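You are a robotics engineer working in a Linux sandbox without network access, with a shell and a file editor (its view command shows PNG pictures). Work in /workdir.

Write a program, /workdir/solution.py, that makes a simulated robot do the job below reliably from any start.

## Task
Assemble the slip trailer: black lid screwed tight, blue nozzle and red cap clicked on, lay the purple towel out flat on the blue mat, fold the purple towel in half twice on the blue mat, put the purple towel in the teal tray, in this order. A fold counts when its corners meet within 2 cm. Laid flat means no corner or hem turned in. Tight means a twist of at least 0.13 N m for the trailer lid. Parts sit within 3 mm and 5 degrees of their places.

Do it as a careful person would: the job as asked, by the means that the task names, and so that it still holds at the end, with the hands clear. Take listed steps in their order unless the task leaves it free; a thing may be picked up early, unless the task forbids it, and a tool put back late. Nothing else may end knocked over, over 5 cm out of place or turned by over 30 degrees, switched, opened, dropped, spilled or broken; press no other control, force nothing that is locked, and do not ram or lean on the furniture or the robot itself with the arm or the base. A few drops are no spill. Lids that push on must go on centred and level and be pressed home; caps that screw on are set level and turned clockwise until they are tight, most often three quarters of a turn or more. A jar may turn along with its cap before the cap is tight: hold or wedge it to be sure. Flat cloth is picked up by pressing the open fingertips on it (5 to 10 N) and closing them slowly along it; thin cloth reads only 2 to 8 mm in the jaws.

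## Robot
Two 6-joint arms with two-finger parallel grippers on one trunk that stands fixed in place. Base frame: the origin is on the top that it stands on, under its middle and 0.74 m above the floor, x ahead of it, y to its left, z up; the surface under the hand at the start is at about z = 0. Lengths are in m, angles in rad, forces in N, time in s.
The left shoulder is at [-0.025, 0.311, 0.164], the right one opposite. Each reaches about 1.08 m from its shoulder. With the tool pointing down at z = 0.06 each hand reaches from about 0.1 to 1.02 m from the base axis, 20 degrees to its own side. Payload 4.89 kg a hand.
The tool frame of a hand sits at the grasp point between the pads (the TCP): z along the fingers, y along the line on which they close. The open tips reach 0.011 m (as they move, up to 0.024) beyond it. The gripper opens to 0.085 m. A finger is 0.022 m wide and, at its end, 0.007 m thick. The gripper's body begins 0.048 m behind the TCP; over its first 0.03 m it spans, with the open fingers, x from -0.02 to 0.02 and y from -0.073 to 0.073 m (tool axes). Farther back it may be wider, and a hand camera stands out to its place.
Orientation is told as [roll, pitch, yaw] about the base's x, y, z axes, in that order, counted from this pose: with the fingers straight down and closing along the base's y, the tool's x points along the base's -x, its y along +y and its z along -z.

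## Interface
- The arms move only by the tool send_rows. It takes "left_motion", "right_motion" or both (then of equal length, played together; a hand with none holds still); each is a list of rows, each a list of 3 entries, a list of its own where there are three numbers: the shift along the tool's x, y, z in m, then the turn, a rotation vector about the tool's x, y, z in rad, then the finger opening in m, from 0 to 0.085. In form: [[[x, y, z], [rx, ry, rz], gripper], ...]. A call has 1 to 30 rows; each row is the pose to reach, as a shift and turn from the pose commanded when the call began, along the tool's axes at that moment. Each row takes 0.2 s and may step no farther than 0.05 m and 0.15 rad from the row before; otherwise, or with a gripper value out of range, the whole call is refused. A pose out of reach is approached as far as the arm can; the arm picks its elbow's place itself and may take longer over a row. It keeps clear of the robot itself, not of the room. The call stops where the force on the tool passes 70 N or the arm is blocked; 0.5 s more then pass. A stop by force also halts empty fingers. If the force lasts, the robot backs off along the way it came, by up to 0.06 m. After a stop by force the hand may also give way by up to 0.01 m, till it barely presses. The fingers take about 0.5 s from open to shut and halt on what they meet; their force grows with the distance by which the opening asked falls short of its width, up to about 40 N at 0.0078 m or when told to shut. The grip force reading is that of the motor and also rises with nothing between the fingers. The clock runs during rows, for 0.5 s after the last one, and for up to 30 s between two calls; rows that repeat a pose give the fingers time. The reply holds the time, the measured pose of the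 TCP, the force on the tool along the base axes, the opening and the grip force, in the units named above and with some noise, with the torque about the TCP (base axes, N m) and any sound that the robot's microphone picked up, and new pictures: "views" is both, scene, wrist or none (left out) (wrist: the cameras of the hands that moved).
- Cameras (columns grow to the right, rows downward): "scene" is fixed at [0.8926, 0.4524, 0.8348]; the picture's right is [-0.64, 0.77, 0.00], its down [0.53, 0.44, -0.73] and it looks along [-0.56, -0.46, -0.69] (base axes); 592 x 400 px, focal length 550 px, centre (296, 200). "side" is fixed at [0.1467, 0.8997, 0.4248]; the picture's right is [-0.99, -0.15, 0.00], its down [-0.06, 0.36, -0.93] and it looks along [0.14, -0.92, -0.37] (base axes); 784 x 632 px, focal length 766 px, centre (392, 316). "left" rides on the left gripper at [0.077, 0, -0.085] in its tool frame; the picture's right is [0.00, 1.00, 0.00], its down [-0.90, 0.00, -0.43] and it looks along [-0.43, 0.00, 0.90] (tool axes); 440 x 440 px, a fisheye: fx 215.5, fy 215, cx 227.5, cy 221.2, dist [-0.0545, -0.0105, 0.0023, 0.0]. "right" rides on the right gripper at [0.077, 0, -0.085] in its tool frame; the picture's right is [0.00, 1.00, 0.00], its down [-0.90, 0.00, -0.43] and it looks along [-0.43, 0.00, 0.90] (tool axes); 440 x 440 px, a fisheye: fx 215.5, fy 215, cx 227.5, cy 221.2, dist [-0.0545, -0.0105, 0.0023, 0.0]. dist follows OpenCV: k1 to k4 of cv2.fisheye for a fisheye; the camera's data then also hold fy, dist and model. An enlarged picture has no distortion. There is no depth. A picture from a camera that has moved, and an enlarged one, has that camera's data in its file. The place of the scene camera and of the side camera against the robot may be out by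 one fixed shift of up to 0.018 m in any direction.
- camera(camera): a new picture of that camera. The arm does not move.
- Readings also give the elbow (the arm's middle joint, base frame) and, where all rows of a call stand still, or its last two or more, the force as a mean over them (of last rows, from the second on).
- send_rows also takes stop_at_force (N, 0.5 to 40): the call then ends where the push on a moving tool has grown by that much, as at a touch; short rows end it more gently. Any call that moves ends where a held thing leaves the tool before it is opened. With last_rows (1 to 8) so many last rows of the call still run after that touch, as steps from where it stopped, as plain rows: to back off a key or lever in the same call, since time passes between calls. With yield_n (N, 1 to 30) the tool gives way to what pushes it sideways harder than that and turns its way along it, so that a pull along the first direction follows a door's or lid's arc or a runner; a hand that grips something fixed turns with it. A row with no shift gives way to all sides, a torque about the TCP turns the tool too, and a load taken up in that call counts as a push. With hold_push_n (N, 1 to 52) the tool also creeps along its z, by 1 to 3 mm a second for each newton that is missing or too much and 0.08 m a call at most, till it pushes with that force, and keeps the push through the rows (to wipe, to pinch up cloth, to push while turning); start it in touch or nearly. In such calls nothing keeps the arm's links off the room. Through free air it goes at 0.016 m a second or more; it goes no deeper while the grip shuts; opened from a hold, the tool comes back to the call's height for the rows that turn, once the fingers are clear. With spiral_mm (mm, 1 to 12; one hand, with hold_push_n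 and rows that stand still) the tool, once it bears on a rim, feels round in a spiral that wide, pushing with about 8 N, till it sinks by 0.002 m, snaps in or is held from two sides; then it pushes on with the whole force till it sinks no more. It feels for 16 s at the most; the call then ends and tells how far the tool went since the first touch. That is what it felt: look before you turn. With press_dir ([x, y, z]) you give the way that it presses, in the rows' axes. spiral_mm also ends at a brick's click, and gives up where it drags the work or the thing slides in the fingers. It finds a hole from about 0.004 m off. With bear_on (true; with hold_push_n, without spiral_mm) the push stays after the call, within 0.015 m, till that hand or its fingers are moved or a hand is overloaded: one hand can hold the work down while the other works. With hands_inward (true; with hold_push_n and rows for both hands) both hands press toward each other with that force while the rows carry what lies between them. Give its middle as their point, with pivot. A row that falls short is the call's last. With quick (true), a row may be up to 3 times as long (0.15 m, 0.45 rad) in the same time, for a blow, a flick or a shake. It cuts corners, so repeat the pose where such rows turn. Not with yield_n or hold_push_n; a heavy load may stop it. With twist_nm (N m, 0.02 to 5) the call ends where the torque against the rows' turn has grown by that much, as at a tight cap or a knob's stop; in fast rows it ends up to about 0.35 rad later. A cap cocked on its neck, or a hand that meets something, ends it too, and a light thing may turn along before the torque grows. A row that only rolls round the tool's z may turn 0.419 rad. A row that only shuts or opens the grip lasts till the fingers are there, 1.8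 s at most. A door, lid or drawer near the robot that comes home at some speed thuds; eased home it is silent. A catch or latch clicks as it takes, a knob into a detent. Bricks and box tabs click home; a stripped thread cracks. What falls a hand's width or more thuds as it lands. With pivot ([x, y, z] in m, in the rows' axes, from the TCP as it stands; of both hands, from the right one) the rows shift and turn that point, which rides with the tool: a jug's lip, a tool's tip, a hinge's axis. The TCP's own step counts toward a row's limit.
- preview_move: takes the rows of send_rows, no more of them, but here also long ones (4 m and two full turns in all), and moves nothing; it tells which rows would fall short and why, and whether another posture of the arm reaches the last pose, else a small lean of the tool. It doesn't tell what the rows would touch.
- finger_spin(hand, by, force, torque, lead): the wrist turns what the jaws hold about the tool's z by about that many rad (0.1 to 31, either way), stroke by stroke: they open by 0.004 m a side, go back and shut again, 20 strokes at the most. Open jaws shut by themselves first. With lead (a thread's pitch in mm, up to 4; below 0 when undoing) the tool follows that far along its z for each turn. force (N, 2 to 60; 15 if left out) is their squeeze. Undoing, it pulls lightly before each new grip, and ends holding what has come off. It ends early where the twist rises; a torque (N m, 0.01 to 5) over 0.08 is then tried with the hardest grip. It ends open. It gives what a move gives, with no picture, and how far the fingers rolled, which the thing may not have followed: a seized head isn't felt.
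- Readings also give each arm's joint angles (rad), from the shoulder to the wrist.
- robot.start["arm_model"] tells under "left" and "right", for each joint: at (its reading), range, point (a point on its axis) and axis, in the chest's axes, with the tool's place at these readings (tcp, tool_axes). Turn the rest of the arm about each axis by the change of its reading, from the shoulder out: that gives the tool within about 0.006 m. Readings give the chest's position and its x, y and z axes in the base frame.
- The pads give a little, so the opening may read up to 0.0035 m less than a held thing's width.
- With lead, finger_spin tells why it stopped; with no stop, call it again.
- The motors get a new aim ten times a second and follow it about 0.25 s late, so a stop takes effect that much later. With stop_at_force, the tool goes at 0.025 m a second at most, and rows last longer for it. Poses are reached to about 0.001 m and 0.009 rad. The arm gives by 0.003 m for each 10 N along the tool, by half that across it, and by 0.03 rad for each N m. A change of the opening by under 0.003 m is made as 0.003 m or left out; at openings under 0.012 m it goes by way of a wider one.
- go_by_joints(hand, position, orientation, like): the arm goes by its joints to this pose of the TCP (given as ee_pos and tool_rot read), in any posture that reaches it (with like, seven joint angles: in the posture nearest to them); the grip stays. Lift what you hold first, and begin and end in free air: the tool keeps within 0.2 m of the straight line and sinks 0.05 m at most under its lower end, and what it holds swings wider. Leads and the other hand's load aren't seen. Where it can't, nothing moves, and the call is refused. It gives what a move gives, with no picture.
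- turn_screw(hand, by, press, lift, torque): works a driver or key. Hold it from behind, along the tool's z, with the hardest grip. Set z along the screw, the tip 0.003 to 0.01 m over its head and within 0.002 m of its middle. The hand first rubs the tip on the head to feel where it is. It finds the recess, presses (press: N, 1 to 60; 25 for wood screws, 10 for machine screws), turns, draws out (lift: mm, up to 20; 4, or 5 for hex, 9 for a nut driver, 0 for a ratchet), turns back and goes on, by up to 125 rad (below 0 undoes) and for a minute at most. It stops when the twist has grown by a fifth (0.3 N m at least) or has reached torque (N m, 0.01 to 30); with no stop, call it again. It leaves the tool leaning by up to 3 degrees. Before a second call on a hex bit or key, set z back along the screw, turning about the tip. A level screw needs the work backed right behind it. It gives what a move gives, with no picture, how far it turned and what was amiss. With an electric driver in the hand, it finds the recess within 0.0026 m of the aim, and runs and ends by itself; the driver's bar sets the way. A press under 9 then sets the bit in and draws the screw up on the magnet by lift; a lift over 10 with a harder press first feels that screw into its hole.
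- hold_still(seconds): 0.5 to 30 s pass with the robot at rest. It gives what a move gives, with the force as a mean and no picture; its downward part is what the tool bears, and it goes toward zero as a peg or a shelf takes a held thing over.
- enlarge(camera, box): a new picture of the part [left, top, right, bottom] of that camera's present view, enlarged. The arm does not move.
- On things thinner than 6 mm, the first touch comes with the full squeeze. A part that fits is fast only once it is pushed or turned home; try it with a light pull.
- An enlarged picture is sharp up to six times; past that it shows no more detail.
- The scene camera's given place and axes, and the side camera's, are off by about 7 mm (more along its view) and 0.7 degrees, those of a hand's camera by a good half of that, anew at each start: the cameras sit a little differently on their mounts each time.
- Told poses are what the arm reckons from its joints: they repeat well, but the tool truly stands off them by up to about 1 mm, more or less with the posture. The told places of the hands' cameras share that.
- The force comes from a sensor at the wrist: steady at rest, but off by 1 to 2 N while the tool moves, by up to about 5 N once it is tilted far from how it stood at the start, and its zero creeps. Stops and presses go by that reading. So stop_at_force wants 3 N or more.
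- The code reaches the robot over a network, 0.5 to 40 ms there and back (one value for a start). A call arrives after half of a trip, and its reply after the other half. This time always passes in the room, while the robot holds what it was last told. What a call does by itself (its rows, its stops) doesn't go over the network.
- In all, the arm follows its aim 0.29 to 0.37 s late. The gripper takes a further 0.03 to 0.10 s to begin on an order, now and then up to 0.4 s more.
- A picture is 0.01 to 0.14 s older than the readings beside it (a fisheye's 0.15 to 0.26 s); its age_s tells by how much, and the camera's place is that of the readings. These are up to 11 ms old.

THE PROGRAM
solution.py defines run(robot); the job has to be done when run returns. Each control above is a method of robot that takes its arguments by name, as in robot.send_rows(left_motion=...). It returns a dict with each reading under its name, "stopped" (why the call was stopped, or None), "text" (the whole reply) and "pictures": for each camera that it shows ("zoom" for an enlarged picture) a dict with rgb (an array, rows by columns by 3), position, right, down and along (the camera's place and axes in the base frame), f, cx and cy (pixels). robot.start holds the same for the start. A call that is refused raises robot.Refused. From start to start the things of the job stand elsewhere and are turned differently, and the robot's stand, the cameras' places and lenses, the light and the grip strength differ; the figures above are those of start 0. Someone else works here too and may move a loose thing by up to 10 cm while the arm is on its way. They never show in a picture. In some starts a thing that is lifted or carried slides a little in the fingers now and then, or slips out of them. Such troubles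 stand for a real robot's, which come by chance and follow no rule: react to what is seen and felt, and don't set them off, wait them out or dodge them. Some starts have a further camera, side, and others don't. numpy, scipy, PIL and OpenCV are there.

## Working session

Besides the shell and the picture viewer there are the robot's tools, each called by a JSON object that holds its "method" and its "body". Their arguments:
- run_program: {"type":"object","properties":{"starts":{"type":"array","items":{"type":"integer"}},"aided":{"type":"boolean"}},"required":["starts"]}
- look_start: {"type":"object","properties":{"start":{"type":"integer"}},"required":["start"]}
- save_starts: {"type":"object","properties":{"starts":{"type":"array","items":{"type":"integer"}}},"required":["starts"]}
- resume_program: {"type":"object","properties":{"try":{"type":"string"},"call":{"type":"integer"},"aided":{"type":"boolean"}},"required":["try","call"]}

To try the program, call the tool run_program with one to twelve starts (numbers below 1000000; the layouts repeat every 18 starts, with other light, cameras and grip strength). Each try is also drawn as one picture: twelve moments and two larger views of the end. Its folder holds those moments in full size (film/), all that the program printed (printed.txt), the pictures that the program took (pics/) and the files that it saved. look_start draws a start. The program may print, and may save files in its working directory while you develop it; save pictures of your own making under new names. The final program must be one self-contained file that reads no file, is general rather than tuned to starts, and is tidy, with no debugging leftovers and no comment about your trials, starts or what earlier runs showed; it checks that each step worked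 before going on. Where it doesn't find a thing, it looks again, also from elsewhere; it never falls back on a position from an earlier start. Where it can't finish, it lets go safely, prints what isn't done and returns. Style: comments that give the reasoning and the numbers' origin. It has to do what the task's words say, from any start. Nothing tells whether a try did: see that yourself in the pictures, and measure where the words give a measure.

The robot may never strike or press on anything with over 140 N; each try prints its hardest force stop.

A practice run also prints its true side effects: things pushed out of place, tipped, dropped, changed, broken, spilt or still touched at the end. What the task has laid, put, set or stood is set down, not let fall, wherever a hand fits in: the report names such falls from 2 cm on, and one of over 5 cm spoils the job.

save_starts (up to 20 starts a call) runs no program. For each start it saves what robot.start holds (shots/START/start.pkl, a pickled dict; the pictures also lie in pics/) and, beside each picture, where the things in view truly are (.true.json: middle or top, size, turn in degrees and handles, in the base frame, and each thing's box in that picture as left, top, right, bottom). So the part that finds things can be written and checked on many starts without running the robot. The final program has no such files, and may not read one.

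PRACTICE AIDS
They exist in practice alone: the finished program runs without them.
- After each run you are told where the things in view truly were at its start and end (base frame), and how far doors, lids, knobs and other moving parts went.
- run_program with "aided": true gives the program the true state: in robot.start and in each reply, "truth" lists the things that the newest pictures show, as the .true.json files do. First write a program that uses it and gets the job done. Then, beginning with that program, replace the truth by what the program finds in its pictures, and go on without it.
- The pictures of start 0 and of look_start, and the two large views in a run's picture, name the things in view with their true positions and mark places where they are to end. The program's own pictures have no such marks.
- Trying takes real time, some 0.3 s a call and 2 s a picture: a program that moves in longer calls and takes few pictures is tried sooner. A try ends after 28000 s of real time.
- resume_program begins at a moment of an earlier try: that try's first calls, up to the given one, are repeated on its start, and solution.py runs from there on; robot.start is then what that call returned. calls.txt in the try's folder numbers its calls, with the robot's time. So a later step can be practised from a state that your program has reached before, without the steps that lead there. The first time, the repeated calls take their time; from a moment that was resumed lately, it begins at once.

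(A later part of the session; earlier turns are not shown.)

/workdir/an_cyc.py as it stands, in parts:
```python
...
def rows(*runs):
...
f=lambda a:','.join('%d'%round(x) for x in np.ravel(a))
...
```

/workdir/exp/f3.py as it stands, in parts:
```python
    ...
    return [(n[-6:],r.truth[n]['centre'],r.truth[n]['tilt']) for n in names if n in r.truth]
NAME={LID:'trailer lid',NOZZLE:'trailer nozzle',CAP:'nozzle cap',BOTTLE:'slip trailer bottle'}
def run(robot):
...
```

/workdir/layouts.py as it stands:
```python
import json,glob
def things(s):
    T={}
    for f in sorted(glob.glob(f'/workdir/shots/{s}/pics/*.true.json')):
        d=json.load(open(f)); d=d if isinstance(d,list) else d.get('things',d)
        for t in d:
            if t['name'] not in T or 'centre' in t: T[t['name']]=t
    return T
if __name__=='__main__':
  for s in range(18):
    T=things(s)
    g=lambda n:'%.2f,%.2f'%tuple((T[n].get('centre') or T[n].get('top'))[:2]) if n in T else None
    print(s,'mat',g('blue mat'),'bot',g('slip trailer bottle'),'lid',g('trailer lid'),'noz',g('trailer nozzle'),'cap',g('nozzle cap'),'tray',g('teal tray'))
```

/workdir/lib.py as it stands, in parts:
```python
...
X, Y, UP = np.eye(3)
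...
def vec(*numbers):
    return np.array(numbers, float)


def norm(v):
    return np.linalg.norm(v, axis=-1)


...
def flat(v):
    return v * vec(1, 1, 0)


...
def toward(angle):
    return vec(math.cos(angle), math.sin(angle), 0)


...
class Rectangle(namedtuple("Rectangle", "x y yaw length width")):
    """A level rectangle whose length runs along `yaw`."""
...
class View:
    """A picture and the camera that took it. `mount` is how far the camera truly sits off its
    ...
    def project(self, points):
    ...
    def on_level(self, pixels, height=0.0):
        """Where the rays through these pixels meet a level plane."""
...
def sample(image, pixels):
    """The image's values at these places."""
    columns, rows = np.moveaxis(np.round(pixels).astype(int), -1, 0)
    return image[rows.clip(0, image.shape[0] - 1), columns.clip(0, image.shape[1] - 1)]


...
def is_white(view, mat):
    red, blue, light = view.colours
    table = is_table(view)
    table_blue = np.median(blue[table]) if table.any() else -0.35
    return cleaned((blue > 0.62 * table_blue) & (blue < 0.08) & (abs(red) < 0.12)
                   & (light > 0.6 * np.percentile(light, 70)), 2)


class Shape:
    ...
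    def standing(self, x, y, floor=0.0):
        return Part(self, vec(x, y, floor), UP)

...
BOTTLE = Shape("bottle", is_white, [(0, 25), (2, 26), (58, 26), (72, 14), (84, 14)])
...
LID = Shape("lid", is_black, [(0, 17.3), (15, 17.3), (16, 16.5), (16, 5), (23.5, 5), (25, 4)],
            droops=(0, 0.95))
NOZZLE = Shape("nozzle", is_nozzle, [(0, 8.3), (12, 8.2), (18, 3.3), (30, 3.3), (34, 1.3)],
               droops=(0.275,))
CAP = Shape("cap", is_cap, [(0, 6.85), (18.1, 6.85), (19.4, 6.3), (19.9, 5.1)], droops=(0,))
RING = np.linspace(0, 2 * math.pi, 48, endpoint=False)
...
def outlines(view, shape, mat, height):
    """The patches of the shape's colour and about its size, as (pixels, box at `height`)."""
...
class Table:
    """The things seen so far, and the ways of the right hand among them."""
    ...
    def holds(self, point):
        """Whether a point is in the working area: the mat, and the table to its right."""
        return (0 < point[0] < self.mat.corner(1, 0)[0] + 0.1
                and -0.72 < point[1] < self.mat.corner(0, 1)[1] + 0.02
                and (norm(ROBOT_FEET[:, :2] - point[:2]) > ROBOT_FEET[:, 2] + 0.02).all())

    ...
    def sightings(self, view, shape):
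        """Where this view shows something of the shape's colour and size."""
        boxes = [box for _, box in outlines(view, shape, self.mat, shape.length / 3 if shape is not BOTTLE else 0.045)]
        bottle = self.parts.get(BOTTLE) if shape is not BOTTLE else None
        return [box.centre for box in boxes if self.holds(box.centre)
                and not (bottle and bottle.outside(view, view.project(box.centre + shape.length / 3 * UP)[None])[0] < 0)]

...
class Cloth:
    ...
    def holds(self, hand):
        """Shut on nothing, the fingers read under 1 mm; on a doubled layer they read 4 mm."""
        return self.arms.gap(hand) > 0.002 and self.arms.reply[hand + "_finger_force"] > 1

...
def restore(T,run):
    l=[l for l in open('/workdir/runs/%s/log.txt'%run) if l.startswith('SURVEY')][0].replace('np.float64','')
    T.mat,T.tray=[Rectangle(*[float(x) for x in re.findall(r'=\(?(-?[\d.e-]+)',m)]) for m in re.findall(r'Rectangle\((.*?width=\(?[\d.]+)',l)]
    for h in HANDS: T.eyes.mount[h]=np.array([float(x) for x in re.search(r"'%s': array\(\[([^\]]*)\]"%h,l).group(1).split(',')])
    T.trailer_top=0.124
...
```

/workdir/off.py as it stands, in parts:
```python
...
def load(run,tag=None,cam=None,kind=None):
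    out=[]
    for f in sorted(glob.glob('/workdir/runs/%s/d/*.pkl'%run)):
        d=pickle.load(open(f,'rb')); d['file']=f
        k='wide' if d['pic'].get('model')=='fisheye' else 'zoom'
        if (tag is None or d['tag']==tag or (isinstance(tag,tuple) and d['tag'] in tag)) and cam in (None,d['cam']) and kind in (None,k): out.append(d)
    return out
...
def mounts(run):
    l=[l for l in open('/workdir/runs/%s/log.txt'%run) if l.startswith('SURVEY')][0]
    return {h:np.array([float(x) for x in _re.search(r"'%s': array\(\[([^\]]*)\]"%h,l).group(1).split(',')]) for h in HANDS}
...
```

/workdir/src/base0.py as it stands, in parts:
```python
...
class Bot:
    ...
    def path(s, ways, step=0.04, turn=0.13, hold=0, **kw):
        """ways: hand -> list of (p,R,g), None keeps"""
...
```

View /workdir/v/m.png

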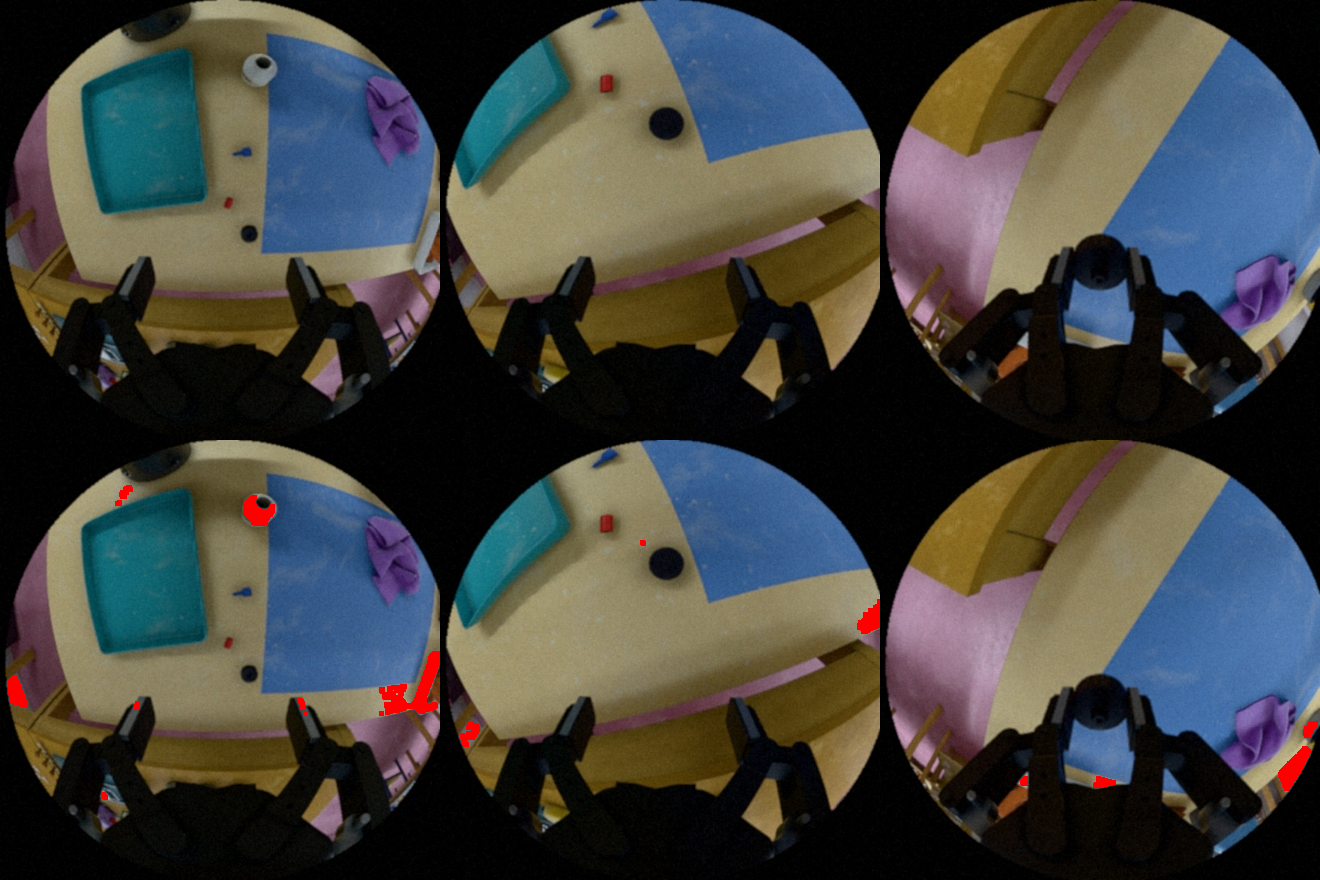

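```bash
cd /workdir && cat > /tmp/w2.py <<'E'
from off import *
import collections
from multiprocessing import Pool
NAME={BOTTLE:'slip trailer bottle',LID:'trailer lid',NOZZLE:'trailer nozzle',CAP:'nozzle cap'}
def job(run):
    out=[]
    try:
        l=[l for l in open('/workdir/runs/%s/log.txt'%run) if l.startswith('SURVEY')][0].replace('np.float64','')
    except Exception: return out
    mat=Rectangle(*[float(x) for x in re.findall(r'=\(?(-?[\d.e-]+)',re.findall(r'Rectangle\((.*?width=\(?[\d.]+)',l)[0])])
    class A: pass
    T=Table(None,None); T.mat=mat; M=mounts(run)
    for d in load(run,kind='wide'):
        if d['tag'] not in ('','lid','nozzle','cap'): continue
        v=View(d['pic'],M[d['cam']])
        for shape,n in NAME.items():
            t=d['truth'].get(n); 
            if not t: continue
            c=vec(*t['centre'])
            T.parts={} if shape is BOTTLE else {BOTTLE:BOTTLE.standing(*d['truth'][NAME[BOTTLE]]['centre'][:2])} if NAME[BOTTLE] in d['truth'] else {}
            for p in T.sightings(v,shape):
                ang=math.degrees(math.atan2(norm(flat(p-v.position)),v.position[2]-(0.045 if shape is BOTTLE else 0.008)))
                out.append((run,d['file'][-7:-4],shape.name,norm(p-flat(c)),ang,c[2],p[0],p[1]))
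    return out
runs=[os.path.basename(p) for p in glob.glob('/workdir/runs/07[056]_start*')+glob.glob('/workdir/runs/043_start*')]
with Pool(8) as P: R=sum(P.map(job,runs),[])
pickle.dump(R,open('/tmp/w2.pkl','wb'))
for name in('bottle','lid','nozzle','cap'):
    print(name)
    for lo,hi in((0,30),(30,40),(40,50),(50,55),(55,60),(60,65),(65,90)):
        S=[r for r in R if r[2]==name and lo<=r[4]<hi and (name=='bottle' or r[5]<0.03)]
        e=np.array([r[3] for r in S]); print('  ',lo,hi,'n',len(S),'false',(e>0.04).sum(),'err',np.round(np.percentile(e[e<=.04],(50,95)),4) if (e<=.04).any() else '')
for r in R:
    if r[3]>0.04 and r[4]<60 and (r[2]=='bottle' or r[5]<.03): print(r[:3],np.round(r[3:],3))
E
./py /tmp/w2.py | head -90
```

```text
bottle
   0 30 n 128 false 0 err [0.0034 0.0086]
   30 40 n 130 false 0 err [0.0101 0.0164]
   40 50 n 61 false 0 err [0.0093 0.0159]
   50 55 n 30 false 0 err [0.0055 0.0161]
   55 60 n 31 false 8 err [0.0117 0.0244]
   60 65 n 12 false 6 err [0.0246 0.0348]
   65 90 n 5 false 5 err 
lid
   0 30 n 103 false 0 err [0.0013 0.0029]
   30 40 n 48 false 1 err [0.0031 0.0059]
   40 50 n 41 false 0 err [0.0029 0.0055]
   50 55 n 22 false 0 err [0.0021 0.0033]
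   55 60 n 6 false 0 err [0.0026 0.0118]
   60 65 n 5 false 1 err [0.0081 0.0148]
   65 90 n 0 false 0 err 
nozzle
   0 30 n 134 false 21 err [0.0028 0.0067]
   30 40 n 56 false 19 err [0.0065 0.0101]
   40 50 n 41 false 9 err [0.0056 0.0112]
   50 55 n 54 false 22 err [0.0099 0.0121]
   55 60 n 27 false 8 err [0.0085 0.0143]
   60 65 n 34 false 13 err [0.009  0.0139]
   65 90 n 1 false 0 err [0.0062 0.0062]
cap
   0 30 n 181 false 0 err [0.0009 0.0022]
   30 40 n 80 false 0 err [0.0015 0.0035]
   40 50 n 53 false 0 err [0.002  0.0046]
   50 55 n 24 false 0 err [0.0017 0.0035]
   55 60 n 9 false 0 err [0.0037 0.0081]
   60 65 n 4 false 0 err [0.0027 0.0034]
   65 90 n 0 false 0 err 
('076_start91', '100', 'nozzle') [ 0.303 54.428  0.007  0.297  0.077]
('076_start91', '119', 'nozzle') [ 0.267 51.935  0.017  0.31   0.085]
('075_start85', '032', 'nozzle') [ 0.276 39.582  0.007  0.3   -0.018]
('075_start80', '007', 'nozzle') [ 0.116 47.471  0.007  0.167 -0.067]
('075_start80', '010', 'nozzle') [ 0.605 55.301  0.007  0.265  0.452]
('075_start80', '014', 'nozzle') [ 0.132 53.335  0.007  0.371 -0.114]
('075_start80', '032', 'nozzle') [ 0.12  29.759  0.007  0.162 -0.067]
('070_start73', '007', 'bottle') [ 0.607 59.488  0.042  0.646  0.403]
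('070_start73', '010', 'bottle') [ 0.604 58.272  0.042  0.506  0.415]
('070_start73', '032', 'nozzle') [ 0.304 39.248  0.007  0.3    0.079]
('075_start76', '010', 'bottle') [ 0.608 59.636  0.042  0.518  0.376]
('075_start76', '032', 'nozzle') [ 0.264 39.729  0.007  0.3    0.034]
('075_start84', '019', 'nozzle') [ 0.296 15.981  0.007  0.566 -0.235]
('075_start84', '023', 'nozzle') [ 0.291 10.56   0.007  0.561 -0.235]
('075_start84', '032', 'nozzle') [ 0.293 40.258  0.007  0.301  0.031]
('075_start83', '014', 'nozzle') [ 0.518 33.806  0.007  0.389  0.204]
('075_start81', '007', 'nozzle') [ 0.326 33.77   0.007  0.352  0.085]
('075_start81', '032', 'nozzle') [ 0.322 40.518  0.007  0.348  0.083]
('076_start94', '032', 'nozzle') [ 0.262 39.711  0.007  0.298  0.031]
('070_start66', '014', 'nozzle') [ 0.292 51.901  0.007  0.562 -0.236]
('070_start66', '019', 'nozzle') [ 0.294 15.293  0.007  0.564 -0.236]
('070_start66', '023', 'nozzle') [ 0.294 10.43   0.007  0.564 -0.236]
('070_start66', '027', 'nozzle') [ 0.294 17.157  0.007  0.564 -0.237]
('070_start66', '032', 'nozzle') [ 0.294 30.548  0.007  0.564 -0.236]
('076_start93', '107', 'nozzle') [ 0.171 35.87   0.017  0.356  0.087]
('075_start74', '010', 'nozzle') [ 0.681 53.812  0.007  0.326  0.408]
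('075_start74', '014', 'nozzle') [ 0.486 36.095  0.007  0.386  0.192]
('075_start77', '032', 'nozzle') [ 0.295 39.15   0.007  0.3    0.032]
('076_start100', '086', 'nozzle') [ 0.281 52.572  0.007  0.129 -0.147]
('076_start100', '109', 'nozzle') [ 0.218 46.661  0.017  0.317 -0.018]
('075_start82', '010', 'nozzle') [ 0.603 52.577  0.007  0.266  0.302]
('070_start72', '014', 'nozzle') [ 0.367 33.892  0.007  0.388  0.197]
('076_start98', '133', 'nozzle') [ 0.307 54.463  0.007  0.351  0.135]
('076_start98', '152', 'nozzle') [ 0.308 55.525  0.017  0.353  0.136]
('076_start95', '004', 'nozzle') [ 0.166 39.754  0.007  0.553 -0.225]
('076_start95', '007', 'nozzle') [ 0.166 24.54   0.007  0.554 -0.228]
('076_start95', '010', 'nozzle') [ 0.621 54.316  0.007  0.232  0.352]
('076_start95', '010', 'nozzle') [ 0.62  53.506  0.007  0.264  0.358]
('076_start95', '014', 'nozzle') [ 0.071 54.445  0.007  0.32  -0.229]
('076_start95', '014', 'nozzle') [ 0.17  51.035  0.007  0.557 -0.223]
('076_start95', '014', 'nozzle') [ 0.317 54.714  0.007  0.702 -0.199]
('076_start95', '019', 'nozzle') [ 0.163 17.998  0.007  0.551 -0.229]
('076_start95', '019', 'nozzle') [ 0.12  50.467  0.007  0.357 -0.134]
('076_start95', '023', 'nozzle') [ 0.163 10.681  0.007  0.551 -0.231]
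('076_start95', '027', 'nozzle') [ 0.161 20.062  0.007  0.548 -0.226]
('076_start95', '036', 'bottle') [ 0.505 57.02   0.042  0.669  0.034]
('076_start95', '053', 'bottle') [ 0.598 59.27   0.042  0.516  0.305]
('070_start62', '014', 'nozzle') [ 0.426 33.981  0.007  0.387  0.249]
('070_start62', '032', 'nozzle') [ 0.118 29.409  0.007  0.165 -0.067]
('070_start63', '007', 'bottle') [ 0.574 57.89   0.042  0.577  0.397]
('070_start63', '010', 'nozzle') [ 0.63  52.437  0.007  0.319  0.398]
('070_start69', '004', 'nozzle') [ 0.287 36.303  0.007  0.213 -0.16 ]
('070_start69', '014', 'nozzle') [ 0.202 52.939  0.007  0.3   -0.106]
('070_start69', '032', 'lid') [ 0.384 38.005  0.013  0.463 -0.448]
('070_start69', '032', 'nozzle') [ 0.287 18.968  0.007  0.213 -0.161]
('076_start99', '007', 'bottle') [ 0.576 57.982  0.042  0.601  0.399]
('076_start99', '094', 'nozzle') [ 0.321 55.599  0.007  0.354  0.079]
('076_start90', '004', 'nozzle') [ 0.19  34.713  0.007  0.413 -0.197]
```

```bash
cd /workdir && cat > /tmp/w3.py <<'E'
from off import *
from multiprocessing import Pool
def job(run):
    out=[]
    try: l=[l for l in open('/workdir/runs/%s/log.txt'%run) if l.startswith('SURVEY')][0].replace('np.float64','')
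    except Exception: return out
    mat=Rectangle(*[float(x) for x in re.findall(r'=\(?(-?[\d.e-]+)',re.findall(r'Rectangle\((.*?width=\(?[\d.]+)',l)[0])])
    T=Table(None,None); T.mat=mat; M=mounts(run)
    for d in load(run):
        if d['tag'] not in ('','lid','nozzle','cap'): continue
        v=View(d['pic'],M[d['cam']]); red,blue,light=v.colours
        if v.bend is not None:
            t=d['truth'].get('trailer nozzle')
            if not t or t['centre'][2]>0.03: continue
            for px,box in outlines(v,NOZZLE,mat,0.011):
                p=box.centre; ang=math.degrees(math.atan2(norm(flat(p-v.position)),v.position[2]))
                if not T.holds(p) or ang>50: continue
                mk=np.zeros(light.shape,np.uint8); cv2.fillPoly(mk,[px],1); mk=mk>0
                out.append(('n',run,d['file'][-7:-4],norm(p-flat(vec(*t['centre'])))<0.04,np.median(red[mk]),np.median(blue[mk]),np.median(light[mk])/np.percentile(light,70),box.length,box.width,mk.sum()))
        else:
            t=d['truth'].get('slip trailer bottle')
            if not t: continue
            c=flat(vec(*t['centre']))
            if norm(flat(v.position)-c)<0.03 and v.position[2]>0.2 and norm(v.on_level(vec(*v.rgb.shape[:2])[::-1]/2,0.08)[:2]-c[:2])<0.015:
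                ring=c+np.array([0.0215*toward(a) for a in RING])+0.063*UP
                out.append(('b',run,d['file'][-7:-4],sample(is_white(v,mat),v.project(ring)).mean(),np.median(sample(red,v.project(ring))),np.median(sample(blue,v.project(ring)))))
    return out
runs=[os.path.basename(p) for p in glob.glob('/workdir/runs/07[056]_start*')+glob.glob('/workdir/runs/043_start*')]
with Pool(8) as P: R=sum(P.map(job,runs),[])
for ok in(True,False):
    A=np.array([r[4:] for r in R if r[0]=='n' and r[3]==ok]); print(ok,len(A)); print(np.percentile(A,(0,5,25,50,75,95,100),axis=0).round(3))
A=np.array([r[3:] for r in R if r[0]=='b']); print(len(A)); print(np.percentile(A,(0,2,5,25,50,75,95,100),axis=0).round(3))
print([r for r in R if r[0]=='b' and r[3]<0.6])
E
./py /tmp/w3.py
```

```text
True 188
[[ -1.208   0.256   0.48    0.012   0.011  22.   ]
 [ -0.974   0.305   0.562   0.016   0.012  27.35 ]
 [ -0.572   0.376   0.652   0.023   0.014  75.75 ]
 [ -0.419   0.419   0.69    0.028   0.015  99.5  ]
 [ -0.339   0.486   0.733   0.031   0.016 215.   ]
 [ -0.234   0.567   0.781   0.033   0.02  334.   ]
 [ -0.203   0.637   0.827   0.042   0.023 410.   ]]
False 53
[[ -0.8     0.129   0.152   0.018   0.011  31.   ]
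 [ -0.701   0.131   0.167   0.019   0.012  35.   ]
 [ -0.38    0.149   0.19    0.023   0.014  49.   ]
 [ -0.188   0.194   0.237   0.028   0.018  87.   ]
 [ -0.125   0.421   0.425   0.038   0.022 168.   ]
 [ -0.089   0.502   0.628   0.047   0.028 535.   ]
 [ -0.086   0.531   0.64    0.049   0.029 717.   ]]
78
[[ 0.583 -0.078 -0.194]
 [ 0.615 -0.069 -0.188]
 [ 0.688 -0.046 -0.177]
 [ 0.984 -0.026 -0.124]
 [ 1.    -0.005 -0.108]
 [ 1.     0.019 -0.098]
 [ 1.     0.042 -0.055]
 [ 1.     0.048 -0.043]]
[('b', '043_start15', '083', np.float64(0.5833333333333334), np.float32(-0.00016403198), np.float32(-0.12641287))]
```

```bash
cd /workdir; ls exp
```

```text
while closing from 0.04; gap reads 0.003-0.005
claimed
common.py
cyc.py
e1.py
e10.py
e11.py
e12.py
e13.py
e14.py
e15.py
e16.py
e17.py
e18.py
e19.py
e2.py
e20.py
e21.py
e22.py
e23.py
e24.py
e25.py
e26.py
e27.py
e28.py
e29.py
e3.py
e30.py
e4.py
e5.py
e6.py
e7.py
e8.py
e9.py
f1.py
f2.py
f3.py
f4.py
f5.py
f6.py
f7.py
full.py
h1.py
queue.json
```

```bash
cd /workdir && ls runs | sed 's/_.*//' | sort -u | tail -22 | tr '\n' ' '; cat > /tmp/r1.py <<'E'
from an_cyc import *
for R in rows(*['%03d'%k for k in range(59,77)]):
    if R['cycle']>0:
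        s='%s.%d t%d'%(R['run'],R['cycle'],R['trails'])
        if 'flat' in R: s+=' i%s o%.2f k%d'%(''.join(map(str,R['idx'])),R['flat']['open'],R['skew'])
        if 'f1' in R: s+=' s%d ov%s'%(round(R['s']),f([R['near'][1],R['far'][1]]))
        for t in('f2','tray'):
            if t in R: s+=' |%s=%.0f'%(f(R[t+'r'][:,0]),R[t+'x'])
        print(s,R.get('err','')[:70])
E
./py /tmp/r1.py
```

```text
055 056 057 058 059 060 061 062 063 064 065 066 067 068 069 070 071 072 073 074 075 076 060_start0.1 t3 flat@330 a corner of the towel stays rolled up
060_start0.2 t1 i2301 o0.94 k40 s6 ov37,51 |5,2,-18=53 |162,157,136=196 
060_start2.1 t1 i0123 o0.98 k16 f1@192 a move ended early (out of reach)
060_start2.2 t1 i0123 o0.99 k12 s1 ov-2,1 |-2,23,6=25 |-1,16,-3=19 
060_start3.1 t2 flat@310 a corner of the towel stays rolled up
060_start3.2 t1 flat@411 a corner of the towel stays rolled up
060_start4.1 t1 flat@220 a move ended early (stopped in row 14 (left hand): the held t
060_start4.2 t2 flat@272 a move ended early (stopped in row 12 (left hand): the held t
060_start5.1 t1 i0123 o0.97 k14 s6 ov3,7 |4,9,-7=16 |5,9,-12=21 
060_start5.2 t1 flat@290 a move ended early (out of reach)
060_start6.1 t1 flat@155 a move ended early (out of reach)
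060_start6.2 t2 flat@210 a move ended early (out of reach)
060_start7.1 t0 flat@187 a move ended early (stopped in row 5 (right hand): the held t
060_start7.2 t2 i0123 o1.00 k9 s18 ov10,-5 |17,11,15=28 |16,9,12=17 
060_start8.1 t1 flat@222 a move ended early (out of reach)
060_start8.2 t1 flat@259 a move ended early (out of reach)
060_start9.1 t1 flat@157 a move ended early (out of reach)
060_start9.2 t2 flat@229 a corner of the towel is not where it should be
060_start10.1 t1 flat@224 a move ended early (out of reach)
060_start10.2 t1 flat@261 a move ended early (out of reach)
060_start11.1 t1 flat@224 a move ended early (out of reach)
060_start11.2 t2 flat@271 the right hand has no hold of the towel
061_start0.1 t2 flat@241 a move ended early (stopped in row 5 (left hand): the held th
061_start1.1 t1 i0123 o0.98 k15 s10 ov0,-2 |16,72,85=229 |-7,55,100=108 
061_start2.1 t2 flat@235 the right hand has no hold of the towel
061_start3.1 t0 flat@205 a move ended early (stopped in row 9 (left hand): the force o
061_start4.1 t1 i0123 o0.97 k7 s9 ov6,4 |8,15,-2=18 |6,11,-9=20 
061_start8.1 t1 flat@222 a move ended early (stopped in row 5 (left hand): the held th
061_start12.1 t1 i0123 o0.98 k12 s26 ov14,3 |26,-19,1=45 |26,-9,0=35 
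061_start13.1 t3 flat@255 a move ended early (stopped in row 4 (right hand): the held t
061_start14.1 t2 flat@239 the right hand has no hold of the towel
061_start15.1 t1 i0123 o0.97 k15 s11 ov1,0 |11,16,-2=18 |11,19,0=26 
061_start16.1 t1 i0123 o0.96 k-1 s-13 ov-6,30 |-15,1,-28=44 |-8,4,-28=34 
061_start17.1 t2 i2301 o0.98 k11 s10 ov-7,-1 |9,25,10=30 |1,16,-2=18 
062_start36.1 t2 flat@279 a corner of the towel is not where it should be
062_start36.2 t1 flat@347 a corner of the towel is not where it should be
062_start37.1 t1 flat@236 a move ended early (stopped in row 12 (left hand): the held t
062_start37.2 t2 flat@326 a corner of the towel is not where it should be
062_start38.1 t1 i0123 o0.98 k10 s10 ov-1,0 |9,15,-2=17 |11,20,2=20 
062_start38.2 t1 flat@332 a move ended early (out of reach)
062_start39.1 t1 i0123 o0.96 k23 s12 ov-5,-8 |10,17,1=18 |9,18,-2=20 
062_start39.2 t2 i2301 o0.96 k2 s6 ov0,-6 |7,16,-1=17 |8,17,-1=18 
062_start40.1 t3 flat@289 the left hand gets no hold of the towel
062_start40.2 t2 flat@337 a move ended early (stopped in row 5 (left hand): the held th
062_start41.1 t1 i0123 o0.98 k14 s10 ov-4,-7 |9,16,0=18 |3,13,-6=19 
062_start41.2 t1 i0123 o0.97 k12 s6 ov0,-1 |7,16,2=18 |17,34,21=38 
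062_start43.1 t1 i0123 o0.97 k15 s-6 ov6,33 
062_start43.2 t1 i0123 o0.98 k12 s12 ov-3,-2 |12,17,-1=18 |8,18,-2=19 
062_start44.1 t4 flat@168 no corner of the towel was found
062_start44.2 t0 flat@178 a move ended early (out of reach)
062_start45.1 t1 i0123 o0.96 k13 s13 ov-2,-2 |13,18,3=20 |14,24,5=25 
062_start45.2 t1 i0123 o0.97 k5 s-10 ov-1,37 
062_start46.1 t1 i0123 o0.99 k12 s6 ov-7,0 |6,14,-2=17 |12,21,2=21 
062_start46.2 t2 i2301 o0.99 k13 s10 ov-3,-4 |9,16,2=18 |14,22,5=22 
062_start47.1 t1 i0123 o0.99 k9 s8 ov-7,-8 |6,16,-1=20 |9,20,1=20 
062_start47.2 t1 i0123 o0.98 k13 s6 ov-6,-2 |7,15,0=17 |8,19,-2=21 
062_start49.1 t1 flat@229 the towel shows no third corner
062_start49.2 t1 i0123 o0.95 k20 s0 ov13,36 
```

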